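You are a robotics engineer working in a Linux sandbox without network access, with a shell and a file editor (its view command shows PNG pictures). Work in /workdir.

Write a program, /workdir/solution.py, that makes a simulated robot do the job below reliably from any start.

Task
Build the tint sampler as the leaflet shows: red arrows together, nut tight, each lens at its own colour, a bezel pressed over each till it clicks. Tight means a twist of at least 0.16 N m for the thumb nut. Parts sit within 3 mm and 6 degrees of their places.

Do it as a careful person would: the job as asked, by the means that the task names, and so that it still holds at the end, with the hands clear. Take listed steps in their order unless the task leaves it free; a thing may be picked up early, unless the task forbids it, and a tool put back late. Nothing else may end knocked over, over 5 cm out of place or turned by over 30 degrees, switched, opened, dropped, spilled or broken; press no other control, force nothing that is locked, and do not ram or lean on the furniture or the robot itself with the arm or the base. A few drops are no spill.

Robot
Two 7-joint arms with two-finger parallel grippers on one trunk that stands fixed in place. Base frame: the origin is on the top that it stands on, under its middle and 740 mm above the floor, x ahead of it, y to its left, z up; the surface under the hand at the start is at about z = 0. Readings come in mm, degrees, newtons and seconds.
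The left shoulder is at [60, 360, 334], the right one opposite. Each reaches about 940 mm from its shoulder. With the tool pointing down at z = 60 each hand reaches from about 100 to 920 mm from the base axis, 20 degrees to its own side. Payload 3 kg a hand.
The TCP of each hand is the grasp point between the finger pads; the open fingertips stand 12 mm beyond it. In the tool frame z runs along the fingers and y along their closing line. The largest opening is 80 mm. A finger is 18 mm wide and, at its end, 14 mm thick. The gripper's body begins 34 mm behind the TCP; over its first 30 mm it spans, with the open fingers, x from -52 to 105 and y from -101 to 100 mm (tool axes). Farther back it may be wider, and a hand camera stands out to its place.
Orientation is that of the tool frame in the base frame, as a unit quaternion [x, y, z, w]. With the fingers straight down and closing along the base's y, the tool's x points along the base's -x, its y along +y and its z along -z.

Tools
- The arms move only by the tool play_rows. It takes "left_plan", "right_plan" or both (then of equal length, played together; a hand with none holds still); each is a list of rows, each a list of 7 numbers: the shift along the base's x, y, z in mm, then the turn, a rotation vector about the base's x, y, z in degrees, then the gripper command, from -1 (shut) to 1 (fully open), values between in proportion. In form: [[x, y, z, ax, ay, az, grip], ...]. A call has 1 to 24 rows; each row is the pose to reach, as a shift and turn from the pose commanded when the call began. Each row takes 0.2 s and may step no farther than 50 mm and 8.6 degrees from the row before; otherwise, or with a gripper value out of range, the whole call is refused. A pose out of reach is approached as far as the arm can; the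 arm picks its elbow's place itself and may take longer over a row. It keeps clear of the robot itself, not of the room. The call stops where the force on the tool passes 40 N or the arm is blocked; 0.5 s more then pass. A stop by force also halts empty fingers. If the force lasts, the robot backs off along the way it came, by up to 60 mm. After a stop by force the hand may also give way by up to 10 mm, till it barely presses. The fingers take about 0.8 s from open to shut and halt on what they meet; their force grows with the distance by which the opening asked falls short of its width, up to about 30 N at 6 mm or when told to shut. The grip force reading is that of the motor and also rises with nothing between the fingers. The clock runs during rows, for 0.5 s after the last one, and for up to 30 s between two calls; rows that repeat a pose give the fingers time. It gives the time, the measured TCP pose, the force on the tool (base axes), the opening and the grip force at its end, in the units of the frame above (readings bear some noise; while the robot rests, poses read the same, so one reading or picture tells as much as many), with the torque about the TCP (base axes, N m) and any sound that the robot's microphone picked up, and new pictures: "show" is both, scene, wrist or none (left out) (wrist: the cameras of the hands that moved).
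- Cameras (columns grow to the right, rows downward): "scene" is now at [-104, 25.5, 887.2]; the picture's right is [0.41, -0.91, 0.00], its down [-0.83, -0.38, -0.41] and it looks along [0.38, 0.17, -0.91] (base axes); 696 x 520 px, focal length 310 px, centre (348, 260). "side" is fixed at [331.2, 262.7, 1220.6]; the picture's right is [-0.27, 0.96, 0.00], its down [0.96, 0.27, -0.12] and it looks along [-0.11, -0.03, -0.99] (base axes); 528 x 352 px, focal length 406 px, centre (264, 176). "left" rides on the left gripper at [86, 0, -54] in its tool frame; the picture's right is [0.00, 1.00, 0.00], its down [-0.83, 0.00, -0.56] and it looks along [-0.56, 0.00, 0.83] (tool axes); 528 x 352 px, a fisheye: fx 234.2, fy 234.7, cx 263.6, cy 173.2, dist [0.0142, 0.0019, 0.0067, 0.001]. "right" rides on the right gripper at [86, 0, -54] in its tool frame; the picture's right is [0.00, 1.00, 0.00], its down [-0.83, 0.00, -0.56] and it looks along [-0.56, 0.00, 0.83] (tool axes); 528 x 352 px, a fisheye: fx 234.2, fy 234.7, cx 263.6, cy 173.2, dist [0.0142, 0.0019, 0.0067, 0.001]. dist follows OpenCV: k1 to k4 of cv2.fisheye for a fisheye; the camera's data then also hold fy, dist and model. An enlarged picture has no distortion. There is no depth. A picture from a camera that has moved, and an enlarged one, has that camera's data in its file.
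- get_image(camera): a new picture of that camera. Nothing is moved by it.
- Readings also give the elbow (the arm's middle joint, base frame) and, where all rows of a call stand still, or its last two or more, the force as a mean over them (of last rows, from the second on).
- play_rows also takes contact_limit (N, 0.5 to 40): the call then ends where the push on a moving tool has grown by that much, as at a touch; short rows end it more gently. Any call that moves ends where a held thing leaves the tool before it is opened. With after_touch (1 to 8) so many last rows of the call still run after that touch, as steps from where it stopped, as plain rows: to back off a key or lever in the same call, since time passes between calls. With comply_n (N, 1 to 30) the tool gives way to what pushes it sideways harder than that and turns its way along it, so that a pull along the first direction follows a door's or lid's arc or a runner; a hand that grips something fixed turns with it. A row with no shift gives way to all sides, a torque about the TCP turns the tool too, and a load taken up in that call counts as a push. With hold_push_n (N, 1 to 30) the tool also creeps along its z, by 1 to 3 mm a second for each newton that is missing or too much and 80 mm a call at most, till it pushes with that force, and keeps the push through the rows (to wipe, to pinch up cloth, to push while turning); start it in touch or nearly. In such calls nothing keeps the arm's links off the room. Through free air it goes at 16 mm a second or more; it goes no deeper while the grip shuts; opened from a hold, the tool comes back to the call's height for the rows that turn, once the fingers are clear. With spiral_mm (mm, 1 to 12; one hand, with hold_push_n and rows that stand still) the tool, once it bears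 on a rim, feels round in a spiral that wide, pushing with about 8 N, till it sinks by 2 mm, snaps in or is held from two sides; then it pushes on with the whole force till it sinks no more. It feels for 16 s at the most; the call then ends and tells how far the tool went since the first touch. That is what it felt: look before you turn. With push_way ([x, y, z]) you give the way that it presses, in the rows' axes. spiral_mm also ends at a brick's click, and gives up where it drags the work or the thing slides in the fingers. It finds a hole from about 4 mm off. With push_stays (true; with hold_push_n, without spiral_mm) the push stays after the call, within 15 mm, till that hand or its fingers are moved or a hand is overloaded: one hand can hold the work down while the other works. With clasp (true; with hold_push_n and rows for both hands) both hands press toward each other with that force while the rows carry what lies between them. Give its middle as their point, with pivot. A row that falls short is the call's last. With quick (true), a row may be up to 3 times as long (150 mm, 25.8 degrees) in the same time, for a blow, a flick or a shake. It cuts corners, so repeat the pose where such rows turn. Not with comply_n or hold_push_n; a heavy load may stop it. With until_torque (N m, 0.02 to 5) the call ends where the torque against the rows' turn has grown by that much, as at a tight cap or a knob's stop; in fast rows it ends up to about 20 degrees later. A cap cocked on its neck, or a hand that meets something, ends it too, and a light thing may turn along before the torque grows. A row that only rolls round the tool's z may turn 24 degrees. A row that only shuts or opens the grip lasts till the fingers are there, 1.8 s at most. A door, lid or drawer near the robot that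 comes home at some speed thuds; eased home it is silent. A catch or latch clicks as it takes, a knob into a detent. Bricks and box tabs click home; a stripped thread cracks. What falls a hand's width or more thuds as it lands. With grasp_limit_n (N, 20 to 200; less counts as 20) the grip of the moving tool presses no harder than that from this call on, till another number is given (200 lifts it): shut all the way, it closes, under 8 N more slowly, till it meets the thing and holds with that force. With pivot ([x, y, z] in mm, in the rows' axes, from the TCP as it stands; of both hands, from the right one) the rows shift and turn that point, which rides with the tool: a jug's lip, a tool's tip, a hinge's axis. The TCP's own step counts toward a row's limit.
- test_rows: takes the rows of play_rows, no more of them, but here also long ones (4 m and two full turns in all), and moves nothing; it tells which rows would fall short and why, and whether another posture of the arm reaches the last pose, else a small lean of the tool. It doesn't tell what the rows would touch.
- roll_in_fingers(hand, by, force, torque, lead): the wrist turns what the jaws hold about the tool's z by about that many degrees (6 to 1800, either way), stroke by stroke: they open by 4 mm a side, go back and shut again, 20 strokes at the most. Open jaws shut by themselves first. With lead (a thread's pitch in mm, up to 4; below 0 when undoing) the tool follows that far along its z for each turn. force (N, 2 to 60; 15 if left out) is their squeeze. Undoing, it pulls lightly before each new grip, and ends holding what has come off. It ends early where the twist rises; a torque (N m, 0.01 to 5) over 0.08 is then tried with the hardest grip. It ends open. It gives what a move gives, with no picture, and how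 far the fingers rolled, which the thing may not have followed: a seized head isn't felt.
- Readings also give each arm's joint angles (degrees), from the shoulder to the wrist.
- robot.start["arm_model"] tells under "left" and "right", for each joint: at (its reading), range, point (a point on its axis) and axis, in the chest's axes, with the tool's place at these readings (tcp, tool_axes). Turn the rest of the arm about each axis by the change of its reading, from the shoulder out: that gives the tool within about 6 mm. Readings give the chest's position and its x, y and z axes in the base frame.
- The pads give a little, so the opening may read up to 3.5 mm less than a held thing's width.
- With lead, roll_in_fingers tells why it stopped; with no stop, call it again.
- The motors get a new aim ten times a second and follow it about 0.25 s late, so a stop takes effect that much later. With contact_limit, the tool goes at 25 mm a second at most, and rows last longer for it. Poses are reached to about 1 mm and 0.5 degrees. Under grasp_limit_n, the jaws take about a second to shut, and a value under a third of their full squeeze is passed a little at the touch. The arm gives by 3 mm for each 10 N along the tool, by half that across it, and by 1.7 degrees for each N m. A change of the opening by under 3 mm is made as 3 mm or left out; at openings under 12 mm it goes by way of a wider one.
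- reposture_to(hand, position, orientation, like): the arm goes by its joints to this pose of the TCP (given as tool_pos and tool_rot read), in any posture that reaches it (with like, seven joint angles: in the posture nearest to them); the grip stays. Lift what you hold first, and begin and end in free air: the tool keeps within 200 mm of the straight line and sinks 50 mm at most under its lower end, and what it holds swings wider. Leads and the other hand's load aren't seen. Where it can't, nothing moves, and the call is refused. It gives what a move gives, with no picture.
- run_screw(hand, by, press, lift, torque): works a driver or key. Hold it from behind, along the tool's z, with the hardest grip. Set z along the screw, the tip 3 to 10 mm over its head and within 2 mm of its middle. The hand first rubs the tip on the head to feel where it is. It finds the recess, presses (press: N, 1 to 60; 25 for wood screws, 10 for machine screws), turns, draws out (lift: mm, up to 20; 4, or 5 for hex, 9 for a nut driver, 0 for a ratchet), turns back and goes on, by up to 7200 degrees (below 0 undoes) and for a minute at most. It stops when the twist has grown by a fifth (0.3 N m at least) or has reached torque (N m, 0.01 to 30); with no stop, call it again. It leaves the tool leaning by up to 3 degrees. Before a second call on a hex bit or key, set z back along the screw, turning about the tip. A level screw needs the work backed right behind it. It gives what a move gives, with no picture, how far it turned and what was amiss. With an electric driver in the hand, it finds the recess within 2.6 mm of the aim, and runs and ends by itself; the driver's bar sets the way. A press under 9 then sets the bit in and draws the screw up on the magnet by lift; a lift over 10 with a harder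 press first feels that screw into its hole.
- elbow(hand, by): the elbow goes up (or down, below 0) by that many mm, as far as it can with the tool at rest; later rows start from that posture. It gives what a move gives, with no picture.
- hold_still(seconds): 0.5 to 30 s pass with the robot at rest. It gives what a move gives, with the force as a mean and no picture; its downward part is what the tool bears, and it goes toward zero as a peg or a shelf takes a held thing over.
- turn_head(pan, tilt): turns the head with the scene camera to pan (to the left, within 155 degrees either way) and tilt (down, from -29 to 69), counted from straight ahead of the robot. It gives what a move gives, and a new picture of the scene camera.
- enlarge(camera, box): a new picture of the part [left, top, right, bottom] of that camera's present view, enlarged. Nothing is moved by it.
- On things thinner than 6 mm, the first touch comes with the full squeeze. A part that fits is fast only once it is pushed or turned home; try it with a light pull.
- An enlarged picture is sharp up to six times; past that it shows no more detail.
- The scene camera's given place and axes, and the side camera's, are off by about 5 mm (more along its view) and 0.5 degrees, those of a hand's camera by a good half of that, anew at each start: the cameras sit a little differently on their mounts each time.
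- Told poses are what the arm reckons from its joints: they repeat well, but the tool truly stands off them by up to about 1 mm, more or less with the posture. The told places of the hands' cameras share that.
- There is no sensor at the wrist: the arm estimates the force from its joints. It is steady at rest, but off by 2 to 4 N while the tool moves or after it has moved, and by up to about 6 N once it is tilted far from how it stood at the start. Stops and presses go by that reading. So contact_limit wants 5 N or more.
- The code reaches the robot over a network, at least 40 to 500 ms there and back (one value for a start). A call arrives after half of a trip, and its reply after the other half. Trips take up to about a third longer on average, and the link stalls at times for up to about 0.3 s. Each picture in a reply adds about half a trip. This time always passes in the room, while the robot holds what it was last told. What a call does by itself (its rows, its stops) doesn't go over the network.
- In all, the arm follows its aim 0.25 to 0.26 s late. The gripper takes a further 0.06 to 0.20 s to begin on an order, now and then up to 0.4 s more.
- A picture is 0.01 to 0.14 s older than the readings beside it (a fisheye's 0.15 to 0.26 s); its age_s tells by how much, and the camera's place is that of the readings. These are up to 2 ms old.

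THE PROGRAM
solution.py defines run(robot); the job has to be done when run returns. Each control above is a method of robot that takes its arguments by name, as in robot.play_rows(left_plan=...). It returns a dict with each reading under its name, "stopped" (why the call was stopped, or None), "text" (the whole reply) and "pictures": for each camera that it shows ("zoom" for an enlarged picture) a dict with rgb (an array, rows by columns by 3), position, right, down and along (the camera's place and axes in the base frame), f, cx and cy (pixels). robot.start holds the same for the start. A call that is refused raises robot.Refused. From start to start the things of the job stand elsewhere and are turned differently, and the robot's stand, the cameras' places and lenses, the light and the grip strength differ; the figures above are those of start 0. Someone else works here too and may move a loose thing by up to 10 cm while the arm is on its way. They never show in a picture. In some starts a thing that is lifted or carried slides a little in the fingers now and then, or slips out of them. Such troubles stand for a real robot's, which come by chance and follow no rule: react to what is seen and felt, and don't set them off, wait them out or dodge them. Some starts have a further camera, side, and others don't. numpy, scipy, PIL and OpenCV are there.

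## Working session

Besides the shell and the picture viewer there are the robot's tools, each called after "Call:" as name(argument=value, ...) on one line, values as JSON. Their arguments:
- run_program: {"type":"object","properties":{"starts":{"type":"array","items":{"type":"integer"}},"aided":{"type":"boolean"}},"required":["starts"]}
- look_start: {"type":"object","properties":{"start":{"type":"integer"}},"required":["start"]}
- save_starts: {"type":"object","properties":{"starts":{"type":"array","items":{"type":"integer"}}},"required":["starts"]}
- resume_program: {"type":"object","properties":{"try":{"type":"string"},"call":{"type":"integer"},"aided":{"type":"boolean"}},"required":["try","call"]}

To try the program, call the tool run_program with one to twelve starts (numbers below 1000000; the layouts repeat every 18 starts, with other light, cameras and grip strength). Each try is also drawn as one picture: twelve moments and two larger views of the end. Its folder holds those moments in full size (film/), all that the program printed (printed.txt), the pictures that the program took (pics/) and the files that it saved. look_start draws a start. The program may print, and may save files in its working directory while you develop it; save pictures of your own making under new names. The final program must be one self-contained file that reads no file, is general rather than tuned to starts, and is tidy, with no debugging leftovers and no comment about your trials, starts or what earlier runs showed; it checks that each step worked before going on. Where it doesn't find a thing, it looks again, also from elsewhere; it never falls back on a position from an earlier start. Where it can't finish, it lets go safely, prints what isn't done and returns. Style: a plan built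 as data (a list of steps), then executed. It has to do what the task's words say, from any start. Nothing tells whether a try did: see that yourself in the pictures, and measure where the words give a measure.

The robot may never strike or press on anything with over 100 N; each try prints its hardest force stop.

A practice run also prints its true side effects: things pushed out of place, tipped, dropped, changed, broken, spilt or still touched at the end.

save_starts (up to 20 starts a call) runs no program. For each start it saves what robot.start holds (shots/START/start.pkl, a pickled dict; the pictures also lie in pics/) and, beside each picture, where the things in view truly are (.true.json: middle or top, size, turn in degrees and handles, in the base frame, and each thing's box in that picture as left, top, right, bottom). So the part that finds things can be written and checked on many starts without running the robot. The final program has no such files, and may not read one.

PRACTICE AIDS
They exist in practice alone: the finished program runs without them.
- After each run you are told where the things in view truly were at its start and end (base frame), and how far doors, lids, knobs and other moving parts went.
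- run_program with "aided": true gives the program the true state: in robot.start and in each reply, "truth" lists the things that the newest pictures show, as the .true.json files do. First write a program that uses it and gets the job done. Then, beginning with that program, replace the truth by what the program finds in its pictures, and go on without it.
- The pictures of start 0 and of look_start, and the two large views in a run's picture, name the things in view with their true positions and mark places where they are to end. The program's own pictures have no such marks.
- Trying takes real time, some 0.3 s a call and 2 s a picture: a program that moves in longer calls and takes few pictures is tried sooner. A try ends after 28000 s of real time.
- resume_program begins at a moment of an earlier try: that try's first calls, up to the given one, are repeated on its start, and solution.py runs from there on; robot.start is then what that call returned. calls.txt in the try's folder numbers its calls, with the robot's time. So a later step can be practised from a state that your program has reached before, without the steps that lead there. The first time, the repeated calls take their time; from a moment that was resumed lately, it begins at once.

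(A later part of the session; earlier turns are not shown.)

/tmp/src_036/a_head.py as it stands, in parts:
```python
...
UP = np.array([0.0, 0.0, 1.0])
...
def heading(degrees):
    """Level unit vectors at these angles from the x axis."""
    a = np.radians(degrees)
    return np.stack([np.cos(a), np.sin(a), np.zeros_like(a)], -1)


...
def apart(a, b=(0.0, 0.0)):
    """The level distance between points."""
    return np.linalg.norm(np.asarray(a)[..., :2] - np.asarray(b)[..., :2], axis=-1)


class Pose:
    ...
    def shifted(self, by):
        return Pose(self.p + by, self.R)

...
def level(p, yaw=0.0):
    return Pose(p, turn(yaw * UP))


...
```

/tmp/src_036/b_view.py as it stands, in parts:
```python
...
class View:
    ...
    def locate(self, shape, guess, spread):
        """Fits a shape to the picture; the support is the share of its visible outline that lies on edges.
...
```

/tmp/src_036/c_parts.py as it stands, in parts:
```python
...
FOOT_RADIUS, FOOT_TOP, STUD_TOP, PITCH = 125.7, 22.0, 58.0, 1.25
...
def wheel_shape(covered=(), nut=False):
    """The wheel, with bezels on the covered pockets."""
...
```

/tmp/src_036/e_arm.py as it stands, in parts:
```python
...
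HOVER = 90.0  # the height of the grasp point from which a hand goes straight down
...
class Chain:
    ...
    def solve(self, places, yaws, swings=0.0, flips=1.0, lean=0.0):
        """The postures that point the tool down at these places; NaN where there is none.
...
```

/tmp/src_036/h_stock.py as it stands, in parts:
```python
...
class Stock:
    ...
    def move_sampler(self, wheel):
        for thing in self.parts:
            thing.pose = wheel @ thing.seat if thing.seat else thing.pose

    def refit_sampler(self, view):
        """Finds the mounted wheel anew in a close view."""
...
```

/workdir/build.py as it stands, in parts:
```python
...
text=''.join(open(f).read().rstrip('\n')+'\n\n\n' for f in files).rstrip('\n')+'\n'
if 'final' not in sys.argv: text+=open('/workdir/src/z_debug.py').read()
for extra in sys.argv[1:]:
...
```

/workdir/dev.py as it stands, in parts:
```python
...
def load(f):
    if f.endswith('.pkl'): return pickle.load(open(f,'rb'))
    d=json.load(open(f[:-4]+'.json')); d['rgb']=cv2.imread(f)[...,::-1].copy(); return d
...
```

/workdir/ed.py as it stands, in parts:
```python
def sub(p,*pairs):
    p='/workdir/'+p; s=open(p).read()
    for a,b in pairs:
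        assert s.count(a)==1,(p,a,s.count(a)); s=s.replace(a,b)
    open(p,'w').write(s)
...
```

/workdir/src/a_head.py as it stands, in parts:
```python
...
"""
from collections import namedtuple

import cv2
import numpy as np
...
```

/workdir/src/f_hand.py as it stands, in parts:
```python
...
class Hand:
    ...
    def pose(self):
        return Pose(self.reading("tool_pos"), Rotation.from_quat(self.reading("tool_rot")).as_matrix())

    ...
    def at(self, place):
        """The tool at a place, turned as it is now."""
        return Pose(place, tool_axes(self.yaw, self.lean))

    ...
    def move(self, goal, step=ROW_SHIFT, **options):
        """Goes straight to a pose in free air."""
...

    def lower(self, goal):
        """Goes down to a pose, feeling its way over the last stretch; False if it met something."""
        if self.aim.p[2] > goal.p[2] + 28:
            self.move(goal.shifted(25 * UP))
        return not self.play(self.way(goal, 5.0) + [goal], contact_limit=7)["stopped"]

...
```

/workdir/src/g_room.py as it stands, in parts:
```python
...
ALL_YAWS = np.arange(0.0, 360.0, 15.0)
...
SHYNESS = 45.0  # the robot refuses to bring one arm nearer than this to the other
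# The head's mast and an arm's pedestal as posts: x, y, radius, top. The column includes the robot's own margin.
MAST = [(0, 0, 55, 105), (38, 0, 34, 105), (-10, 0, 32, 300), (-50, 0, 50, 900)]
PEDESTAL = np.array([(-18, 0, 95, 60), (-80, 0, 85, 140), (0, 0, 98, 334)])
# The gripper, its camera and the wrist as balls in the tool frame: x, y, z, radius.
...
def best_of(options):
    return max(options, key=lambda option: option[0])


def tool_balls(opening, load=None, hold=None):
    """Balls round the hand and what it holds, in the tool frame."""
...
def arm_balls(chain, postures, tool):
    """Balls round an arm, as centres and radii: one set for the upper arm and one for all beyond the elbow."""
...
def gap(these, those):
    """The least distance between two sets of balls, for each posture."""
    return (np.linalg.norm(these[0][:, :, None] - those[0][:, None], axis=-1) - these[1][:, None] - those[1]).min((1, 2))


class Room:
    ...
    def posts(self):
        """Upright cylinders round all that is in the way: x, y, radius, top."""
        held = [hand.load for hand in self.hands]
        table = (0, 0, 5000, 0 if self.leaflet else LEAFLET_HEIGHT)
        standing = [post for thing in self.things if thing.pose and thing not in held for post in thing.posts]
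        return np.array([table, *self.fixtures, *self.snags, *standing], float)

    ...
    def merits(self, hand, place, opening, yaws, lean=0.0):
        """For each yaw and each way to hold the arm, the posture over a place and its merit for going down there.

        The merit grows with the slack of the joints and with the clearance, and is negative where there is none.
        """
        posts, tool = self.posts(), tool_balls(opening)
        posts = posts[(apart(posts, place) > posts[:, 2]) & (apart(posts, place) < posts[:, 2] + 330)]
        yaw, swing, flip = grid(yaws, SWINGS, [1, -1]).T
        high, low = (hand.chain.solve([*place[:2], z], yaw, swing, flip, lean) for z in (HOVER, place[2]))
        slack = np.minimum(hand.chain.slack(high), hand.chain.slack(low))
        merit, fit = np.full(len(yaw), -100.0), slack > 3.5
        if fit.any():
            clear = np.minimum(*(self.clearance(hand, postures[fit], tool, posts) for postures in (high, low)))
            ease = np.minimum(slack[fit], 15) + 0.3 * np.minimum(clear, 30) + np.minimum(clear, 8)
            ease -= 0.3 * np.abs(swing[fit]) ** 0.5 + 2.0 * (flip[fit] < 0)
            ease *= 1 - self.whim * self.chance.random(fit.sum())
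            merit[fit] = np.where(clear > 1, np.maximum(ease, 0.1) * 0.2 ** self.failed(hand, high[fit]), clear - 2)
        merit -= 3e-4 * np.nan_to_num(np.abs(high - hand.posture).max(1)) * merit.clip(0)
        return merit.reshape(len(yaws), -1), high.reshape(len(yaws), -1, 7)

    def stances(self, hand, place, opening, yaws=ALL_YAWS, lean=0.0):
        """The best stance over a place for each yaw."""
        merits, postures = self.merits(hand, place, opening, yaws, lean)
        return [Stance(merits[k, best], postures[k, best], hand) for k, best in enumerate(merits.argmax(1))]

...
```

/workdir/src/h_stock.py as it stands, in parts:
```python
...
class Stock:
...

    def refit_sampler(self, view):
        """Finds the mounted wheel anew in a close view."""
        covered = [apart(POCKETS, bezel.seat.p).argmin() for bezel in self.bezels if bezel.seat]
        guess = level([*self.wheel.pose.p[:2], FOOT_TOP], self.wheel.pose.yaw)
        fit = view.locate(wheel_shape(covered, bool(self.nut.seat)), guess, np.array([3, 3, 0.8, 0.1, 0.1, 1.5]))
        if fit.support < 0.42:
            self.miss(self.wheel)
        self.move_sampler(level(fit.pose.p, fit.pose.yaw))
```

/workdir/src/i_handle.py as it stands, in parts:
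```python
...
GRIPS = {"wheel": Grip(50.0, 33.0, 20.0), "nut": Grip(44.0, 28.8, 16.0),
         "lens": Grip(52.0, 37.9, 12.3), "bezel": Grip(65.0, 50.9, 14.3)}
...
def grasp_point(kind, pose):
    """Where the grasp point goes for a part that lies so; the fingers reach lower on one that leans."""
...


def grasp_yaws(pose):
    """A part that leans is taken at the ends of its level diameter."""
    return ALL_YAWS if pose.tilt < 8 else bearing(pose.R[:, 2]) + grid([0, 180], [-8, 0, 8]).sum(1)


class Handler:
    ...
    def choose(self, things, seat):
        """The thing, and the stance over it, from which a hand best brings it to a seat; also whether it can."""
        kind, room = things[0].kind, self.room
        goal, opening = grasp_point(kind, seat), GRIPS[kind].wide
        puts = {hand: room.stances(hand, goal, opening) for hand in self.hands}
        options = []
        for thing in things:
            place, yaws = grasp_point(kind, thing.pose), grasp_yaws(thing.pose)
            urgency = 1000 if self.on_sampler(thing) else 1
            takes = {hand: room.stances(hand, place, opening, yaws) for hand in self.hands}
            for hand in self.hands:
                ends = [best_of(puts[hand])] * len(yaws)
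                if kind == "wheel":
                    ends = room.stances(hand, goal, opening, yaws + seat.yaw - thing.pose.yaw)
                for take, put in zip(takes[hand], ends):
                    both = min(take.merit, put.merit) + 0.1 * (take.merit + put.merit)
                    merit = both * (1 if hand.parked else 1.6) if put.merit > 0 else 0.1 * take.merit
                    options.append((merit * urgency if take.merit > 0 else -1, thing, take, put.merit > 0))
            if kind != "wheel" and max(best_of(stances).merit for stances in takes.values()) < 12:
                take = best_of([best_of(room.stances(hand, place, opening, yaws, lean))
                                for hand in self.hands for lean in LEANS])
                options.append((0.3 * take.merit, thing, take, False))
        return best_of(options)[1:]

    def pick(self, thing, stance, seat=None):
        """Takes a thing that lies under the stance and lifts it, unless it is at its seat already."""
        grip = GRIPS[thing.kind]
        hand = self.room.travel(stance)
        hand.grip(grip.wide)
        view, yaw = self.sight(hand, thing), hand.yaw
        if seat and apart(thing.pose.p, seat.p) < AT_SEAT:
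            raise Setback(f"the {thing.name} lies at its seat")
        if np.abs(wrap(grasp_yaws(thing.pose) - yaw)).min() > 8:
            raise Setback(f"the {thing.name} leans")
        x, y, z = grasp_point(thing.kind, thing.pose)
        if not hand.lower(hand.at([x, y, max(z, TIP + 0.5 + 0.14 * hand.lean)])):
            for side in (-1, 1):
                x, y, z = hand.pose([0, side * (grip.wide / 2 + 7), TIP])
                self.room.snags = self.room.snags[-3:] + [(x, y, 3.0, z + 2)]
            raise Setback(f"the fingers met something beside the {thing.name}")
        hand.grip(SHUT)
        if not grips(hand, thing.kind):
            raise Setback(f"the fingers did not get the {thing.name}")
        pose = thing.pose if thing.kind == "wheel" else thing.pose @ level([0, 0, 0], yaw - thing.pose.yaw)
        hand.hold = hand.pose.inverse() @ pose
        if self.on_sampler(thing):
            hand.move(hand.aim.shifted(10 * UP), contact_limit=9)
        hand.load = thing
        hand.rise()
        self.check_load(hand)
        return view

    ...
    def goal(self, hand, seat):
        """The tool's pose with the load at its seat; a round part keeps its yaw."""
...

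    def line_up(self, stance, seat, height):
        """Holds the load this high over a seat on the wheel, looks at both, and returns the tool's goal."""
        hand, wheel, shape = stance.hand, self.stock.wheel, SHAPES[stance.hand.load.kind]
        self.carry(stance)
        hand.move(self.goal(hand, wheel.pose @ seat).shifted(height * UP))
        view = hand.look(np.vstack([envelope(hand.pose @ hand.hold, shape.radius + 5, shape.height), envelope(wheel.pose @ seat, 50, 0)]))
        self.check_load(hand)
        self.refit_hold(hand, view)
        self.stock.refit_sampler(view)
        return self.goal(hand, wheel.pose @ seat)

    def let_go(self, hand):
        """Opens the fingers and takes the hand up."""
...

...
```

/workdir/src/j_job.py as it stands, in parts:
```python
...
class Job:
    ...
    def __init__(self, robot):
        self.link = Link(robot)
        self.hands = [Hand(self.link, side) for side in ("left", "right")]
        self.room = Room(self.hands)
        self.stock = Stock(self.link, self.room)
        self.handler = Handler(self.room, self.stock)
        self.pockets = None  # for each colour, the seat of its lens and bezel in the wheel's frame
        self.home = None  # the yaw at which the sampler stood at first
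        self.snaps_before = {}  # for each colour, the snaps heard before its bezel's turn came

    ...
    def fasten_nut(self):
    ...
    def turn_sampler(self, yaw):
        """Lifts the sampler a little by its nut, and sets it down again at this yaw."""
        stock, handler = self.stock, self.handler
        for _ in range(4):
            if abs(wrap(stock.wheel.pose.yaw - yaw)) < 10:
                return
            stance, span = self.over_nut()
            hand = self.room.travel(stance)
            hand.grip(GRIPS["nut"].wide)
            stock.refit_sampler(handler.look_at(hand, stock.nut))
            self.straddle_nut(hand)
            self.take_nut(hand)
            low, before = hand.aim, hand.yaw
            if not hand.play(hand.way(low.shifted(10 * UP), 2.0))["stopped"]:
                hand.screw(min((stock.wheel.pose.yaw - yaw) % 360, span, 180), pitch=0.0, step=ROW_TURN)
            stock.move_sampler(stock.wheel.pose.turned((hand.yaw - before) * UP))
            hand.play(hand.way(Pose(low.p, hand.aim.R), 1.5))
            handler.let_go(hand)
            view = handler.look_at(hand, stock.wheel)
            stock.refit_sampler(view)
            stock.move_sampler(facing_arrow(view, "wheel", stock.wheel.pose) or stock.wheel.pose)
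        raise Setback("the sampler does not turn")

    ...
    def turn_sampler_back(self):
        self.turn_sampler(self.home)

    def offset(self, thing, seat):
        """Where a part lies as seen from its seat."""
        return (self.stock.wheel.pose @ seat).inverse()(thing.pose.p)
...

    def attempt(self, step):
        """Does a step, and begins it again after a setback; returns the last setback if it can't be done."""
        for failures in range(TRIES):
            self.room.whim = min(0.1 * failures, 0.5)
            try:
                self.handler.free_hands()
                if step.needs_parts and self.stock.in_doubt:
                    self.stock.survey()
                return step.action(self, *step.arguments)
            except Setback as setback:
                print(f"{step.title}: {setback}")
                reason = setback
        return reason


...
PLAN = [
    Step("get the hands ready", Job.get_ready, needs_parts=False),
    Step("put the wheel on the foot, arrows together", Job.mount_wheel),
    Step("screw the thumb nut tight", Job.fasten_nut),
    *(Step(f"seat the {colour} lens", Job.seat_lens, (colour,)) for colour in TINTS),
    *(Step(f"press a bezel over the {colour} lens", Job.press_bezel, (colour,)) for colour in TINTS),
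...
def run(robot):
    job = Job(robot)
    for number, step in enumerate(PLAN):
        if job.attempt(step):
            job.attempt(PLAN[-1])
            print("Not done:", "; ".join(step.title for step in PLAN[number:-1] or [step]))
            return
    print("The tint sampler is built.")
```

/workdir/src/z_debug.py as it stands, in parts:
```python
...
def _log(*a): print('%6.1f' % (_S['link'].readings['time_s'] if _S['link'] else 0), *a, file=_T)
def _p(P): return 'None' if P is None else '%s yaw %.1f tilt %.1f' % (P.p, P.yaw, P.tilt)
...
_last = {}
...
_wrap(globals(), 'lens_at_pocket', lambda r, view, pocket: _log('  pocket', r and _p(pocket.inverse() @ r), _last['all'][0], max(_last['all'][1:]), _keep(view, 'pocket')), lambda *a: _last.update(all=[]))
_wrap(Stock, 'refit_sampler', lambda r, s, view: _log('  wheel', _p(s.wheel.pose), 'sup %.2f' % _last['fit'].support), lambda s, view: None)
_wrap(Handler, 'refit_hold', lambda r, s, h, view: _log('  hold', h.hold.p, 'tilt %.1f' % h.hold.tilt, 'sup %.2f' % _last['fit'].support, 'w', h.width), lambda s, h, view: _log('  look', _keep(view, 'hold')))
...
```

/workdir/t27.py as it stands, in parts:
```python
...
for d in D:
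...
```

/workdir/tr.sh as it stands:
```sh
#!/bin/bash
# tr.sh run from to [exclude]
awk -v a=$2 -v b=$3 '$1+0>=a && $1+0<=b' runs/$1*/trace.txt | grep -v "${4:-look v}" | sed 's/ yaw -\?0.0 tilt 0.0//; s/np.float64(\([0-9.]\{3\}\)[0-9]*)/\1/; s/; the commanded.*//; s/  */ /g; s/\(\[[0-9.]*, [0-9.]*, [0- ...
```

```bash
cd /workdir; cat > t28.py <<'EOF'
exec(open('t27.py').read().split("if __name__=='__main__':\n  for k,v")[0])
tool=tool_balls(65.)
def pd(P,R,posts):
    C=tool[:,:3]@R.T+P; posts=np.array(posts,float)+[*S[:2],0,0]
    aside=apart(C[:,None],posts)-posts[:,2]; above=C[:,None,2]-posts[:,3]
    d=np.where((aside>0)&(above>0),np.hypot(aside,above),np.maximum(aside,above))-tool[:,3:]
    return d
if __name__=='__main__':
  for d,P in LIM:
    if P is None: continue
    R=np.array(d['R']); dd=pd(P,R,PEDESTAL)
    sw=150*np.sign(-d['q'][4]); q=h.chain.solve(P,d['b']+180+d['off'],sw,1.,d['lean']); up,out=arm_balls(h.chain,q,tool)
    own=gap(out,(up[0][:,:5],up[1][:5]))[0]
    print(d['b'],d['lean'],d['off'],(P-S).round(),dd.min(0).round(),[tool[k,:3].round().astype(int).tolist() for k in dd.argmin(0)],'own %.0f'%own,int(d['q'][0]),int(d['q'][4]))
EOF
python t28.py | awk 'NR%1==0' | cut -c1-150 | grep -v " 15 -\?15 \| 15 30 "
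```

```text
-135 20 45 [-122. -122.   14.] [13. 13. 14.] [[-18, -89, -46], [-36, 0, -56], [-18, -89, -46]] own 114 -64 -153
-135 15 -30 [-131. -131.   81.] [ 50. -16.  44.] [[-5, 42, 8], [-18, 89, -46], [-18, 89, -46]] own 110 -119 -157
-135 15 0 [-125. -125.   14.] [35. 13. 41.] [[-36, 0, -56], [-36, 0, -56], [-36, 0, -56]] own 114 -93 -155
-135 15 45 [-125. -125.   14.] [14. 12. 14.] [[-18, -89, -46], [-36, 0, -56], [-18, -89, -46]] own 111 -65 -154
-120 20 -45 [ -92. -160.   84.] [ 45. -17.  24.] [[-5, 42, 8], [-18, 89, -46], [-18, 89, -46]] own 112 -121 -154
-120 20 45 [ -76. -132.   14.] [ 3. 16. -3.] [[-18, -89, -46], [-36, 0, -56], [-18, -89, -46]] own 108 -49 -153
-120 15 -45 [ -92. -160.   84.] [ 45. -20.  20.] [[-5, 42, 8], [-18, 89, -46], [-18, 89, -46]] own 108 -116 -154
-120 15 -30 [ -89. -156.   14.] [27. -7. 39.] [[-18, 89, -46], [-18, 89, -46], [-18, 89, -46]] own 114 -101 -154
-120 15 0 [ -78. -136.   14.] [21. 15. 21.] [[-36, 0, -56], [-18, 89, -46], [-36, 0, -56]] own 110 -77 -154
-120 15 45 [ -79. -136.   14.] [ 2. 14. -4.] [[-18, -89, -46], [-36, 0, -56], [-18, -89, -46]] own 98 -50 -154
-105 20 -45 [ -48. -176.   14.] [14.  1. 23.] [[-18, 89, -46], [-18, 89, -46], [-18, 89, -46]] own 117 -108 -154
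-105 20 45 [ -35. -132.   15.] [ -2.  23. -15.] [[-18, -89, -46], [-36, 0, -56], [-18, -89, -46]] own 96 -34 -153
-105 15 -45 [ -48. -179.   15.] [13.  1. 21.] [[-18, 89, -46], [-18, 89, -46], [-18, 89, -46]] own 114 -101 -155
-105 15 -30 [ -43. -159.   15.] [17. -3. 27.] [[-18, 89, -46], [-18, 89, -46], [-18, 89, -46]] own 111 -85 -154
-105 15 0 [ -36. -132.   15.] [ 8. 13.  1.] [[-36, 0, -56], [-18, 89, -46], [-36, 0, -56]] own 106 -62 -154
-105 15 45 [ -36. -135.   14.] [ -4.  21. -17.] [[-18, -89, -46], [-36, 0, -56], [-18, -89, -46]] own 86 -35 -154
-90 20 -45 [  -0. -164.   15.] [2. 4. 7.] [[-18, 89, -46], [-18, 89, -46], [-18, 89, -46]] own 114 -95 -155
-90 20 45 [   0. -140.   14.] [  3.  45. -13.] [[-18, -89, -46], [-36, 0, -56], [-18, -89, -46]] own 99 -19 -154
-90 15 -45 [   0. -166.   14.] [-0.  4.  4.] [[-18, 89, -46], [-18, 89, -46], [-18, 89, -46]] own 110 -87 -155
-90 15 -30 [  -0. -148.   14.] [ 6.  1. 13.] [[-18, 89, -46], [-18, 89, -46], [-18, 89, -46]] own 108 -73 -156
-90 15 0 [   0. -128.   14.] [ 6. 25. -7.] [[-36, 0, -56], [-18, 89, -46], [-36, 0, -56]] own 103 -46 -154
-90 15 45 [  -0. -143.   14.] [  1.  42. -15.] [[-18, -89, -46], [-36, 0, -56], [-18, -89, -46]] own 88 -20 -154
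-70 20 -45 [  48. -132.   14.] [ -9.   6. -13.] [[-18, 89, -46], [-18, 89, -46], [-18, 89, -46]] own 109 -73 -154
-70 20 45 [  49. -134.   14.] [  8.  70. -11.] [[-18, -89, -46], [-36, 0, -56], [-18, -89, -46]] own 101 0 -153
-70 15 -45 [  49. -134.   14.] [-10.   7. -15.] [[-18, 89, -46], [-18, 89, -46], [-18, 89, -46]] own 96 -70 -156
-70 15 -30 [  46. -127.   14.] [ 1. 15.  2.] [[-18, 89, -46], [-18, 89, -46], [-18, 89, -46]] own 102 -52 -155
-70 15 0 [  44. -123.   15.] [12. 55. -5.] [[-36, 0, -56], [-36, 0, -56], [-36, 0, -56]] own 104 -26 -154
-70 15 45 [  49. -137.   14.] [  6.  68. -13.] [[-18, -89, -46], [-36, 0, -56], [-18, -89, -46]] own 90 0 -154
-45 20 -45 [ 94. -94.  14.] [ -9.  28. -18.] [[-18, 89, -46], [-18, 89, -46], [-18, 89, -46]] own 108 -49 -155
-45 20 45 [ 103. -104.   14.] [13. 85. -8.] [[-18, -89, -46], [-18, -89, -46], [-18, -89, -46]] own 103 25 -153
-45 15 -45 [ 97. -97.  14.] [-10.  29. -19.] [[-18, 89, -46], [-18, 89, -46], [-18, 89, -46]] own 90 -44 -155
-45 15 -30 [ 98. -97.  14.] [10. 48.  4.] [[-18, 89, -46], [-18, 89, -46], [-18, 89, -46]] own 105 -26 -155
-45 15 0 [ 95. -95.  14.] [20. 78. -1.] [[-36, 0, -56], [-36, 0, -56], [-36, 0, -56]] own 105 -2 -154
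-45 15 45 [ 107. -106.   14.] [13. 84. -8.] [[-18, -89, -46], [-18, -89, -46], [-18, -89, -46]] own 94 24 -155
-15 20 -45 [133. -36.  14.] [  0.  59. -15.] [[-18, 89, -46], [-18, 89, -46], [-18, 89, -46]] own 108 -19 -155
-15 20 45 [146. -39.  14.] [17. 86. -4.] [[-18, -89, -46], [-18, -89, -46], [-18, -89, -46]] own 107 54 -155
-15 15 -45 [138. -37.  14.] [  0.  60. -15.] [[-18, 89, -46], [-18, 89, -46], [-18, 89, -46]] own 95 9 -144
-15 15 -30 [138. -37.  14.] [23. 81.  8.] [[-18, 89, -46], [-18, 89, -46], [-18, 89, -46]] own 107 2 -155
-15 15 0 [135. -36.  14.] [29. 96.  5.] [[-36, 0, -56], [-36, 0, -56], [-36, 0, -56]] own 107 27 -155
-15 15 45 [150. -40.  14.] [15. 85. -5.] [[-18, -89, -46], [-18, -89, -46], [-18, -89, -46]] own 97 54 -154
15 20 -45 [139.  38.  14.] [ 10.  80. -10.] [[-18, 89, -46], [-18, 89, -46], [-18, 89, -46]] own 110 9 -155
15 20 45 [147.  40.  14.] [13. 73. -3.] [[-18, -89, -46], [-18, -89, -46], [-18, -89, -46]] own 107 85 -154
15 15 -45 [144.  39.  14.] [  9.  79. -11.] [[-18, 89, -46], [-18, 89, -46], [-18, 89, -46]] own 101 39 -144
15 15 -30 [140.  38.  14.] [ 30. 100.  10.] [[-18, 89, -46], [-18, 89, -46], [-18, 89, -46]] own 107 32 -155
15 15 0 [138.  37.  14.] [32. 99.  8.] [[-36, 0, -56], [-36, 0, -56], [-36, 0, -56]] own 107 58 -154
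15 15 45 [152.  40.  14.] [13. 74. -3.] [[-18, -89, -46], [-18, -89, -46], [-18, -89, -46]] own 99 83 -155
45 20 -45 [105. 106.  14.] [16. 87. -5.] [[-18, 89, -46], [-18, 89, -46], [-18, 89, -46]] own 111 38 -156
45 20 45 [106. 106.  15.] [ 3. 45. -5.] [[-18, -89, -46], [-18, -89, -46], [-18, -89, -46]] own 106 114 -154
45 15 -45 [108. 109.  14.] [14. 86. -6.] [[-18, 89, -46], [-18, 89, -46], [-18, 89, -46]] own 106 44 -156
45 15 -30 [104. 105.  14.] [33. 90. 12.] [[-18, 89, -46], [-36, 0, -56], [-18, 89, -46]] own 108 61 -156
45 15 0 [102. 102.  14.] [29. 87.  9.] [[-36, 0, -56], [-36, 0, -56], [-36, 0, -56]] own 108 86 -156
45 15 45 [109. 110.  14.] [ 4. 47. -4.] [[-18, -89, -46], [-18, -89, -46], [-18, -89, -46]] own 97 113 -155
75 20 -45 [ 40. 147.  14.] [15. 74. -2.] [[-18, 89, -46], [-36, 0, -56], [-18, 89, -46]] own 111 68 -156
75 20 45 [ 39. 146.  14.] [-5. 11. -4.] [[-18, -89, -46], [-18, -89, -46], [-18, -89, -46]] own 107 143 -155
75 15 -45 [ 41. 152.  14.] [14. 73. -3.] [[-18, 89, -46], [-36, 0, -56], [-18, 89, -46]] own 108 98 -145
75 15 -30 [ 38. 141.  14.] [25. 62. 12.] [[-36, 0, -56], [-36, 0, -56], [-18, 89, -46]] own 107 90 -156
75 15 0 [ 37. 138.  15.] [21. 61.  8.] [[-36, 0, -56], [-18, -89, -46], [-36, 0, -56]] own 107 116 -156
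75 15 45 [ 40. 149.  14.] [-6. 12. -5.] [[-18, -89, -46], [-18, -89, -46], [-18, -89, -46]] own 96 143 -155
100 20 -45 [-26. 149.  14.] [ 8. 42. -4.] [[-18, 89, -46], [-36, 0, -56], [-18, 89, -46]] own 111 92 -156
100 15 -45 [-27. 154.  14.] [ 7. 41. -4.] [[-18, 89, -46], [-36, 0, -56], [-18, 89, -46]] own 108 95 -158
100 15 -30 [-25. 141.  14.] [16. 29.  8.] [[-36, 0, -56], [-36, 0, -56], [-18, 89, -46]] own 107 114 -156
100 15 0 [-24. 138.  14.] [12. 23.  5.] [[-36, 0, -56], [-18, -89, -46], [-36, 0, -56]] own 107 140 -155
```

```bash
cd /workdir; for s in 72 78 80 82 89; do echo "== $s: $(grep -c REFUSED runs/038_start$s/trace.txt) refusals"; grep "SETBACK\|LEG\|   ! " runs/038_start$s/trace.txt | grep -v "None snap\|torque grew\|changed by as much" | sed 's/; the commanded.*measured one//' | cut -c1-200; done
```

```text
== 72: 15 refusals
 844.2    LEG right [58.0, 24.0, 18.0, 132.0, -1.0, 14.0, -38.0] [67.0, 27.0, 20.0, 129.0, -1.0, 13.0, -35.0] None
 844.2    LEG right [48.0, 21.0, 17.0, 135.0, -1.0, 16.0, -41.0] [67.0, 27.0, 20.0, 129.0, -1.0, 13.0, -35.0] None
 844.2    LEG right [28.0, 14.0, 15.0, 141.0, -2.0, 19.0, -47.0] [67.0, 27.0, 20.0, 129.0, -1.0, 13.0, -35.0] None
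 844.2    LEG right [-9.0, 2.0, 8.0, 153.0, -0.0, 25.0, -60.0] [67.0, 27.0, 20.0, 129.0, -1.0, 13.0, -35.0] None
== 78: 8 refusals
 637.0    ! call 382 play_rows stopped in row 18 (left hand): the force on the tool passed its limit at 40 N (the readings are from after the stop) None
== 80: 11 refusals
 431.1    SETBACK the brown lens leans call 203
 434.7    SETBACK the brown lens leans call 205
 935.3    SETBACK the wheel is not where it was call 462
1046.4    ! call 521 play_rows stopped in row 2 (right hand): the arm was blocked (arm near the robot's body) None
1046.4    SETBACK the right hand stopped: stopped in row 2 (right hand): the arm was blocked (arm near the robot's body) call 521
1101.6    SETBACK there is no clear route for the left arm call 546
== 82: 12 refusals
== 89: 13 refusals
```

```bash
cd /workdir; ./tr.sh 038_start72 825 870 'look v\|REFUSED'; echo; ./tr.sh 038_start78 615 650; echo; ./tr.sh 038_start80 380 470; echo;  ./tr.sh 038_start80 895 1110 'look v\|REFUSED'
```

```text
 844.2 LEG right [58.0, 24.0, 18.0, 132.0, -1.0, 14.0, -38.0] [67.0, 27.0, 20.0, 129.0, -1.0, 13.0, -35.0] None
 844.2 LEG right [48.0, 21.0, 17.0, 135.0, -1.0, 16.0, -41.0] [67.0, 27.0, 20.0, 129.0, -1.0, 13.0, -35.0] None
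 844.2 LEG right [28.0, 14.0, 15.0, 141.0, -2.0, 19.0, -47.0] [67.0, 27.0, 20.0, 129.0, -1.0, 13.0, -35.0] None
 844.2 LEG right [-9.0, 2.0, 8.0, 153.0, -0.0, 25.0, -60.0] [67.0, 27.0, 20.0, 129.0, -1.0, 13.0, -35.0] None
 846.9 travel right merit 23.5 [ 73. 219. 90.] yaw 90 [ 70. 27. 13. 131. -39. 4. 29.]
 848.2 sight bezel [ 73.85 218.31 0.59] was [ 73.27 219.14 0. ] [0.98, 0.97, 0.42] v066_bezel
 860.4 travel right merit 30.4 [520. 0. 90.] yaw 105 [ -4. 34. 39. 124. -3. 23. -74.]
 865.8 ! call 512 play_rows stopped in row 7 (right hand): the force on the tool changed by as much as was asked

 617.7 travel left merit 26.0 [367. 105. 90.] yaw 225 [ 41. 6. -1. 156. 0. 17. -96.]
 618.8 hold [-0.34 -0.05 13.5 ] tilt 0.3 sup 0.92 w 51.6
 618.8 wheel [339.09 179.64 23.03] yaw 178.3 tilt 0.0 sup 0.92
 626.1 rock (7, -0.5) 2.16 xy [0.43 0.04] F [2.2 0. 8. ] w 51.3
 629.4 travel left merit 25.2 [367. 105. 90.] yaw 180 [ 36. 6. 3. 156. -1. 17. -139.]
 630.4 hold [-0.33 0.01 13.39] tilt 0.1 sup 0.99 w 51.3
 630.4 wheel [338.2 179.76 22.89] yaw 179.2 tilt 0.0 sup 0.80
 637.0 ! call 382 play_rows stopped in row 18 (left hand): the force on the tool passed its limit at 40 N (the readings are from after the stop)
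 637.0 rock (7, -0.5) 2.72 xy [-0.74 -0.37] F [ 1.3 -0.7 0. ] w 51.3
 640.0 travel left merit 22.8 [368. 106. 90.] yaw 217 [ 41. 6. -1. 156. 1. 17. -104.]
 641.0 hold [-0.49 -0.02 13.26] tilt 0.8 sup 0.93 w 51.3
 641.0 wheel [338.59 179.8 23.41] yaw 178.4 tilt 0.0 sup 0.92
 648.5 rock (7, -0.5) 0.83 xy [ 0.19 -0.32] F [-0.5 2.3 7.7] w 51.3

 381.8 wheel [248.17 258.1 23.48] yaw 177.9 tilt 0.0 sup 0.70
 381.8 pocket [ 0.13 -0.16 0.39] 0.87 0.75 v018_pocket
 381.8 FIT yellow lens [ 0.21 -0.58 2.03] tilt 0.2
 381.8 == STEP seat the orange lens call 180
 388.0 travel right merit 17.0 [ 203. -127. 91.] yaw 225 [ 104. 18. -56. 150. -142. -24. -30.]
 389.7 sight orange lens [ 199.72 -125. 21.49] was [ 203.08 -126.74 20. ] [0.98, 0.98, 0.98] v019_lens
 397.8 REFUSED reposture_to was refused: it found no way there; nothing moved call 187
 397.8 REFUSED reposture_to was refused: it found no way there; nothing moved call 187
 400.6 REFUSED reposture_to was refused: it found no way there; nothing moved call 188
 407.1 travel right merit 28.5 [276. 183. 91.] yaw 75 [ 68. 28. 0. 120. 0. 33. -7.]
 408.4 hold [ 0.07 -0.08 11.88] tilt 0.1 sup 0.98 w 38.3
 408.4 wheel [248.48 257.95 23.5 ] yaw 178.0 tilt 0.0 sup 0.74
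 416.5 rock (7, 1.8) 2.81 xy [-0.15 0.97] F [2.1 1.4 0.7] w 38.3
 420.5 wheel [248.57 258.26 23.45] yaw 177.9 tilt 0.0 sup 0.66
 420.5 pocket [-0.2 0.21 0.21] 0.83 0.75 v021_pocket
 420.5 FIT orange lens [0.33 0.28 2.77] tilt 0.1
 420.5 == STEP seat the brown lens call 199
 429.4 travel right merit 12.6 [137. -60. 90.] yaw 135 [ 120. 23. -55. 144. -138. -29. 74.]
 431.1 sight brown lens [139.39 -60.14 21.45] yaw -90.7 tilt 28.5 was [136.72 -60. 20. ] [0.42, 0.39, 0.37..] v022_lens
 431.1 SETBACK the brown lens leans call 203
 434.7 travel right merit 12.1 [140. -61. 90.] yaw 119 [ 106. 19. -39. 142. -152. -26. 105.]
 434.7 sight brown lens [138.65 -59.67 20.9 ] yaw -59.6 tilt 38.3 was [139.39 -60.14 21.45] [0.31, 0.3, 0.23..] v023_lens
 434.7 SETBACK the brown lens leans call 205
 438.2 travel right merit 11.2 [140. -61. 90.] yaw 129 [ 118. 23. -53. 144. -139. -28. 81.]
 438.2 sight brown lens [139.33 -59.88 21.16] yaw -60.2 tilt 33.8 was [138.65 -59.67 20.9 ] [0.34, 0.38, 0.3..] v024_lens
 449.8 travel right merit 22.7 [ 280. -280. 90.] yaw 120 [ 83. 18. -77. 160. -131. -23. 20.]
 453.8 ! call 214 play_rows stopped in row 7 (right hand): the force on the tool changed by as much as was asked
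 458.8 travel right merit 23.1 [ 280. -278. 90.] yaw 105 [ 83. 18. -76. 160. -131. -24. 36.]
 460.4 sight brown lens [ 276.21 -276.9 1.62] was [ 280. -278.37 0. ] [0.96, 0.97, 0.96] v025_lens

 898.6 rock (7, -0.5) 0.70 xy [-0.4 1.42] F [-1.4 -1.5 2.6] w 51.8
 903.2 ! call 446 play_rows None snap
 904.3 pressed -0.40 w 51.8
 907.2 sight bezel [172.91 230.22 27.49] was [173.55 228.24 27.52] [0.91, 0.91, 0.91] v057_bezel
 907.2 FIT bezel [ 0.74 -1.95 -0.03] tilt 0.0
 907.2 == STEP press a bezel over the pink lens call 450
 915.6 travel right merit 20.0 [249. 255. 90.] yaw 240 [ 72. 35. 1. 106. -1. 39. -167.]
 917.1 wheel [248.41 255.06 23.32] yaw 176.1 tilt 0.0 sup 0.84
 929.9 screw 177.1306287317929 z 67.0 Tz -0.06 F [ 0.2 0.2 -18.6] [102. 44. -32. 104. 33. 42. -10.]
 935.3 SETBACK the wheel is not where it was call 462
 949.1 round {'foot': [0.87], 'bezel': [0.83, 0.82, 0.78..]}
 949.1 survey [('bezel', -34.0, 159.0), ('bezel', 365.0, -216.0), ('bezel', 213.0, -230.0), ('bezel', 255.0, -20.0)]
 962.9 travel right merit 25.5 [ 365. -215. 90.] yaw 45 [-10. -1. 36. 167. 2. 14. -21.]
 964.3 sight bezel [ 364.26 -216.17 0.93] was [ 364.85 -215.9 0. ] [0.88, 0.87, 0.48..] v058_bezel
 980.9 travel right merit 23.7 [323. 237. 90.] yaw 105 [ 66. 37. -0. 103. 0. 40. -39.]
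 982.2 hold [ 0.23 0.04 13.7 ] tilt 0.2 sup 0.95 w 52.1
 982.2 wheel [247.43 253.65 23.47] yaw 7.1 tilt 0.0 sup 0.76
 990.5 rock (7, -0.5) 1.13 xy [0.41 0.59] F [0.2 1. 1.6] w 51.8
 995.1 ! call 493 play_rows None snap
 996.2 pressed -0.07 w 51.8
 999.1 sight bezel [324.78 233.01 27.62] was [324.54 232.35 27.47] [0.93, 0.92, 0.92] v060_bezel
 999.1 FIT bezel [0.32 0.63 0.15] tilt 0.0
 999.1 == STEP press a bezel over the purple lens call 497
1003.4 travel right merit 21.8 [254. -20. 90.] yaw 180 [ 56. 6. 4. 158. -2. 17. -119.]
1005.0 sight bezel [253.64 -18.72 0.72] was [254.44 -20.07 0. ] [0.88, 0.86, 0.85..] v061_bezel
1016.5 travel right merit 25.0 [287. 184. 90.] yaw 240 [ 64. 28. 4. 119. -3. 33. -171.]
1017.8 hold [ 0.58 0.08 14.25] tilt 0.6 sup 0.96 w 52.1
1017.8 wheel [247.91 253.3 23.18] yaw 7.0 tilt 0.0 sup 0.84
1026.2 rock (7, -0.5) 1.28 xy [0.3 0.61] F [1.4 0.5 4.1] w 51.3
1030.8 ! call 512 play_rows None snap
1031.9 pressed -0.32 w 51.0
1036.5 sight bezel [287.69 184.02 27.21] was [287.37 183.7 27.18] [0.96, 0.96, 0.96] v063_bezel
1036.5 FIT bezel [0.36 0.28 0.04] tilt 0.0
1036.5 == STEP press a bezel over the blue lens call 517
1042.3 travel right merit 16.6 [ 211. -230. 90.] yaw 240 [ 108. 9. -80. 164. -148. -17. -62.]
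1043.9 sight bezel [ 210.09 -230.55 0.79] was [ 211.24 -229.39 0. ] [0.93, 0.93, 0.93] v064_bezel
1046.4 ! call 521 play_rows stopped in row 2 (right hand): the arm was blocked (arm near the robot's body)
1046.4 SETBACK the right hand stopped: stopped in row 2 (right hand): the arm was blocked (arm near the robot's body)
1067.5 travel left merit 28.6 [ 210. -230. 90.] yaw 225 [ 73. 31. 2. 114. -2. 35. -58.]
1069.0 sight bezel [ 209.01 -231.04 0.61] was [ 210.09 -230.55 0.79] [0.91, 0.9, 0.9] v065_bezel
1086.3 travel left merit 16.1 [227. 176. 90.] yaw 15 [ -4. 15. 63. 156. 141. -22. -70.]
1087.6 hold [ 0.37 -0.03 13.98] tilt 0.5 sup 0.96 w 50.8
1087.6 wheel [246.13 253.57 23.37] yaw 8.1 tilt 0.0 sup 0.71
1095.8 rock (7, -0.5) 0.36 xy [-0.13 0.32] F [3.1 5. 5.4] w 51.3
1097.3 ! call 542 play_rows None snap
1098.4 pressed -0.34 w 51.3
1101.6 sight bezel [225.75 176.75 26.91] was [226.31 176.07 27.37] [0.94, 0.94, 0.95] v067_bezel
1101.6 FIT bezel [-0.46 0.75 -0.46] tilt 0.0
1101.6 == STEP press a bezel over the green lens call 546
1101.6 SETBACK there is no clear route for the left arm call 546
```

```bash
cd /workdir; for s in 72 80 81; do echo "== $s"; grep -B1 -A1 "screw .* F \[.*-1[0-9]\.[0-9]\] " runs/038_start$s/trace.txt | cut -c1-130; done; cat runs/038_start*/trace.txt | grep "rock (7, -0.5)" | awk '{print $5}' | sort -n | tr '\n' ' '
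```

```text
== 72
 658.9   wheel [289.85 229.14  22.74] yaw 178.6 tilt 0.0 sup 0.85
 669.5   screw 178.60586818183648 z 66.3 Tz 0.15 F [ -0.6  -0.2 -17.7] [100.  43. -32. 106.  34.  41. -14.]
 674.1   wheel [288.84 229.33  22.62] yaw -0.4 tilt 0.0 sup 0.71
--
 913.7   wheel [288.53 228.61  22.8 ] yaw 0.3 tilt 0.0 sup 0.95
 925.1   screw 180 z 66.9 Tz 0.13 F [ -0.8  -0.2 -18.4] [ 99.  42. -32. 107.  33.  41. -12.]
 930.0   wheel [287.83 227.71  22.48] yaw -179.9 tilt 0.0 sup 0.95
== 80
 535.0   wheel [248.38 257.38  23.29] yaw 177.7 tilt 0.0 sup 0.84
 548.3   screw 178.73442876970645 z 71.9 Tz 0.06 F [  1.2  -1.1 -18.7] [102.  43. -31. 104.  31.  42. -23.]
 555.1   wheel [248.9  256.54  22.79] yaw -6.6 tilt 0.0 sup 0.74
--
 700.8   wheel [248.63 255.74  23.22] yaw -6.5 tilt 0.0 sup 0.68
 714.1   screw 174.46813672156844 z 71.8 Tz -0.05 F [  0.9  -2.5 -18.3] [ 51.  41.  24. 104. -24.  41. -23.]
 719.1   wheel [248.93 256.27  23.15] yaw 178.4 tilt 0.0 sup 0.68
--
 917.1   wheel [248.41 255.06  23.32] yaw 176.1 tilt 0.0 sup 0.84
 929.9   screw 177.1306287317929 z 67.0 Tz -0.06 F [  0.2   0.2 -18.6] [102.  44. -32. 104.  33.  42. -10.]
 935.3    SETBACK the wheel is not where it was call 462
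--
1201.8   wheel [247.03 252.9   23.21] yaw 6.7 tilt 0.0 sup 0.94
1217.3   screw 180 z 66.6 Tz 0.1 F [ -0.4  -0.8 -19.2] [103.  44. -32. 105.  34.  41.  -8.]
1222.9   wheel [245.91 252.    23.28] yaw -174.2 tilt 0.0 sup 0.91
== 81
 591.5   wheel [ 291.05 -270.98   23.21] yaw -0.3 tilt 0.0 sup 0.73
 602.7   screw 179.90765264159998 z 72.6 Tz -0.05 F [  0.3  -2.5 -17.3] [ -6.  14.  35. 153. 153. -17. -21.]
 607.8   wheel [ 292.51 -270.74   23.06] yaw 179.7 tilt 0.0 sup 0.64
--
 819.8   wheel [ 291.66 -271.04   23.3 ] yaw -179.9 tilt 0.0 sup 0.66
 830.9   screw 180 z 73.6 Tz -0.02 F [  1.2  -1.7 -18.8] [ -8.  14.  37. 153. 152. -18. -20.]
 836.5   wheel [ 291.79 -270.72   23.18] yaw -0.1 tilt 0.0 sup 0.70
--
 982.9   wheel [ 291.33 -270.89   23.24] yaw 0.9 tilt 0.0 sup 0.85
 993.5   screw 180 z 73.0 Tz -0.14 F [ -0.5  -0.2 -17.1] [ -6.  14.  35. 153. 153. -17. -21.]
 999.9   wheel [ 292.18 -269.54   23.07] yaw -178.6 tilt 0.0 sup 0.83
0.36 0.66 0.70 0.77 0.81 0.83 0.83 0.84 0.86 0.88 0.90 0.93 1.00 1.00 1.01 1.01 1.01 1.03 1.04 1.04 1.04 1.08 1.09 1.11 1.13 1.14 1.15 1.16 1.16 1.18 1.18 1.20 1.21 1.22 1.24 1.26 1.28 1.35 1.36 1.41 1.45 1.45 1.49 1.53 1.54 1.55 1.55 1.67 1.71 1.84 1.85 1.85 1.95 1.98 1.99 2.03 2.08 2.10 2.10 2.16 2.17 2.24 2.24 2.25 2.29 2.29 2.39 2.40 2.45 2.63 2.72 3.03 
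```

```bash
cd /workdir; python - <<'EOF'
from ed import *
sub('src/g_room.py',
("# The head's mast and an arm's pedestal as posts: x, y, radius, top. The column includes the robot's own margin.",
 "# The head's mast and an arm's pedestal as posts: x, y, radius, top. The pedestal includes the robot's own margin."),
("(-80, 0, 85, 140)","(-80, 0, 98, 125)"),
("slack > 3.5\n        if fit.any():","slack > (2.0 if lean else 3.5)\n        if fit.any():"))
sub('src/i_handle.py',
("def grasp_yaws(pose):\n    \"\"\"A part that leans is taken at the ends of its level diameter.\"\"\"\n    return ALL_YAWS if pose.tilt < 8 else",
 "def grasp_yaws(pose, step=15.0):\n    \"\"\"A part that leans is taken at the ends of its level diameter.\"\"\"\n    return np.arange(0.0, 360.0, step) if pose.tilt < 8 else"),
("take = best_of([best_of(room.stances(hand, place, opening, yaws, lean))","take = best_of([best_of(room.stances(hand, place, opening, grasp_yaws(thing.pose, 5.0), lean))"),
("        x, y, z = grasp_point(thing.kind, thing.pose)\n        if not hand.lower","        x, y, z = grasp_point(thing.kind, thing.pose) - 0.12 * hand.lean * heading(yaw)\n        if not hand.lower"))
sub('src/h_stock.py',
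("    def refit_sampler(self, view):\n        \"\"\"Finds the mounted wheel anew in a close view.\"\"\"","    def refit_sampler(self, view, turns=(0,)):\n        \"\"\"Finds the mounted wheel anew in a close view; it may have turned by about one of these angles.\"\"\""),
("""        guess = level([*self.wheel.pose.p[:2], FOOT_TOP], self.wheel.pose.yaw)
        fit = view.locate(wheel_shape(covered, bool(self.nut.seat)), guess, np.array([3, 3, 0.8, 0.1, 0.1, 1.5]))
""","""        shape, spread = wheel_shape(covered, bool(self.nut.seat)), np.array([3, 3, 0.8, 0.1, 0.1, 1.5])
        guesses = [level([*self.wheel.pose.p[:2], FOOT_TOP], self.wheel.pose.yaw + by) for by in turns]
        fit = max((view.locate(shape, guess, spread) for guess in guesses), key=lambda fit: fit.support)
"""))
sub('src/j_job.py',
("        self.home = None  # the yaw at which the sampler stood at first\n","        self.home, self.lifted = None, False  # the sampler's first yaw, and whether it has been lifted to turn it\n"),
("            low, before = hand.aim, hand.yaw\n","            low, before, self.lifted = hand.aim, hand.yaw, True\n"),
("            stock.refit_sampler(view)\n            stock.move_sampler(facing_arrow","            stock.refit_sampler(view, range(-20, 21, 4))\n            stock.move_sampler(facing_arrow"),
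("        self.turn_sampler(self.home)\n","        self.turn_sampler(self.home)\n        if self.lifted:\n            self.fasten_nut()\n"),
("    def attempt(self, step):","""    def give_up(self):
        \"\"\"Sets down what a hand still holds, right where it is.\"\"\"
        for hand in self.hands:
            with suppress(Setback):
                if hand.load:
                    hand.lower(hand.at([*hand.pose.p[:2], GRIPS[hand.load.kind].height]), feel=HOVER)
            with suppress(Setback):
                self.handler.let_go(hand)

    def attempt(self, step):"""),
("            job.attempt(PLAN[-1])\n","            job.give_up()\n            job.attempt(PLAN[-1])\n"))
sub('src/a_head.py',("from collections import namedtuple\n","from collections import namedtuple\nfrom contextlib import suppress\n"))
sub('src/f_hand.py',
("""    def lower(self, goal):
        \"\"\"Goes down to a pose, feeling its way over the last stretch; False if it met something.\"\"\"
        if self.aim.p[2] > goal.p[2] + 28:
            self.move(goal.shifted(25 * UP))
""","""    def lower(self, goal, feel=25.0):
        \"\"\"Goes down to a pose, feeling its way over the last stretch; False if it met something.\"\"\"
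        if self.aim.p[2] > goal.p[2] + feel + 3:
            self.move(goal.shifted(feel * UP))
"""))
sub('src/z_debug.py',("lambda r, s, view: _log('  wheel', _p(s.wheel.pose), 'sup %.2f' % _last['fit'].support), lambda s, view: None)","lambda r, s, view, *a: _log('  wheel', _p(s.wheel.pose), 'sup %.2f' % max(_last['all'])), lambda s, view, *a: _last.update(all=[]))"))
EOF
timeout 560 python t10.py
```

```text
0 10s park[3, 3] visit30 wL21/22(4) nL31/22(4) sw18:270 sw23:255 lR18/28(4) bR32/26(4) TURN-180 bL30/15(5) bR24/RELAY[ 74. 219.]lean TURN0
1 7s park[3, 3] visit30 wL31/31(4) sw24:270 sw24:270 lL27/16(4) lL26/29(4) lL28/25(4) bL32/26(4) bR31/26(4) bR30/26(4) bR19/23(4)
2 7s park[3, 3] visit30 sw20:285 sw23:255 lL27/19(4) lL26/21(4) bR31/26(4) bR32/26(4) bR32/26(4) bR30/26(4) bR30/24(4)
3 6s park[3, 3] visit30 wL20/24(4) sw20:285 sw23:255 lL27/19(4) lL26/21(4) bR31/26(4) bR32/26(4) bR20/23(4)
4 7s park[3, 3] visit30 wL18/24(4) sw20:285 sw23:255 lL27/19(4) lL26/21(4) bR31/26(4) bR31/26(4) bR30/26(4) bR26/26(4) bR19/23(4)
5 6s park[3, 3] visit30 wL19/31(4) sw23:255 sw24:270 lL26/16(4) lL26/29(4) lL27/25(4) bR28/26(4)
6 7s park[3, 3] visit30 sw20:285 sw23:255 lL26/20(4) lL27/21(4) bL31/26(4) bR32/26(4) bR23/26(4) bR20/25(4) bL24/RELAY[ 197. -350.]lean
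7 6s park[3, 3] visit30 wL19/31(4) sw24:270 sw23:270 lL27/18(4) lL27/20(4) lL28/29(4) bR31/26(4) bR32/26(4) bR26/26(4) bL25/20(4)
8 18s park[3, 3] visit30 sw14:300 sw19:270 lR24/27(4) TURN-180 lR17/29(4) lR26/29(4) TURN0 bR29/26(4) TURN-180 bL30/17(4) bL14 FAIL[[-32. 162.   0.] there is no clear route for the left arm] bL6 FAIL[[-32. 162.   0.] there is no clear route for the left arm] bL6 FAIL[[-32. 162.   0.] there is no clear route for the left arm] bL5 FAIL[[-32. 162.   0.] there is no clear route for the left arm] bL5 FAIL[[-32. 162.   0.] there is no clear route for the left arm] bL7 FAIL[[-32. 162.   0.] there is no clear route for the left arm] bL2 FAIL[[-32. 162.   0.] there is no clear route for the left arm] bL1 FAIL[[-32. 162.   0.] there is no clear route for the left arm] bL1 FAIL[[-32. 162.   0.] there is no clear route for the left arm] TURN0
9 5s park[3, 2] visit30 wL30/30(4) sw23:255 sw20:285 TURN-180 lR14/RELAY[ 174. -458.]lean lR22/16(4) TURN0 bR31/17(4) bR31/11 TURN-180 bR32/12(4) bR29/17(4) bR17/11 TURN0 bR3/RELAY[  -1. -491.]lean
10 10s park[3, 3] visit30 nL29/20(4) sw17:300 sw23:255 lL26/20(4) lL26/16(4) bR19/25(5) bR28/RELAY[135. 227.]lean bR27/RELAY[588.  12.]lean
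11 7s park[3, 2] visit30 wL23/27(4) sw22:270 sw23:270 lL26/18(4) lL26/24(4) bR31/25(4) bR29/26(4) bR22/25(4) bR19/25(4) bL25/RELAY[  69. -214.]lean
12 9s park[3, 3] visit30 wL18/19(5) nL31/20(4) sw17:300 sw23:255 lL27/19(4) bL31/16(5) bL25/19(5) bL24/25(4)
13 5s park[3, 3] visit30 wL22/31(4) sw24:270 sw23:270 lL27/RELAY[ 232. -325.]lean lL26/30(4) bL29/26(4) bL27/16(4) bR20/23(4)
14 8s park[3, 3] visit30 wL31/31(4) sw24:270 sw24:270 lL26/16(4) lL27/29(4) lL28/26(4) bR31/26(4) bR17/25(5) bL29/RELAY[  60. -188.]lean
15 6s park[3, 3] visit30 nL28/23(4) sw19:285 sw23:255 bR31/26(4) TURN-180 bR30/26(4) TURN0
16 7s park[3, 3] visit30 sw20:285 sw23:255 lL27/19(4) lL26/21(4) bR31/26(4) bR32/26(4) bR27/26(4) bR31/26(4) bL26/24(4)
17 8s park[3, 3] visit30 sw24:270 sw24:270 lL26/17(4) lL26/29(4) bL29/14(4) bR25/26(4) bL30/RELAY[ 247. -370.]lean bL30/RELAY[ 114. -211.]lean
```

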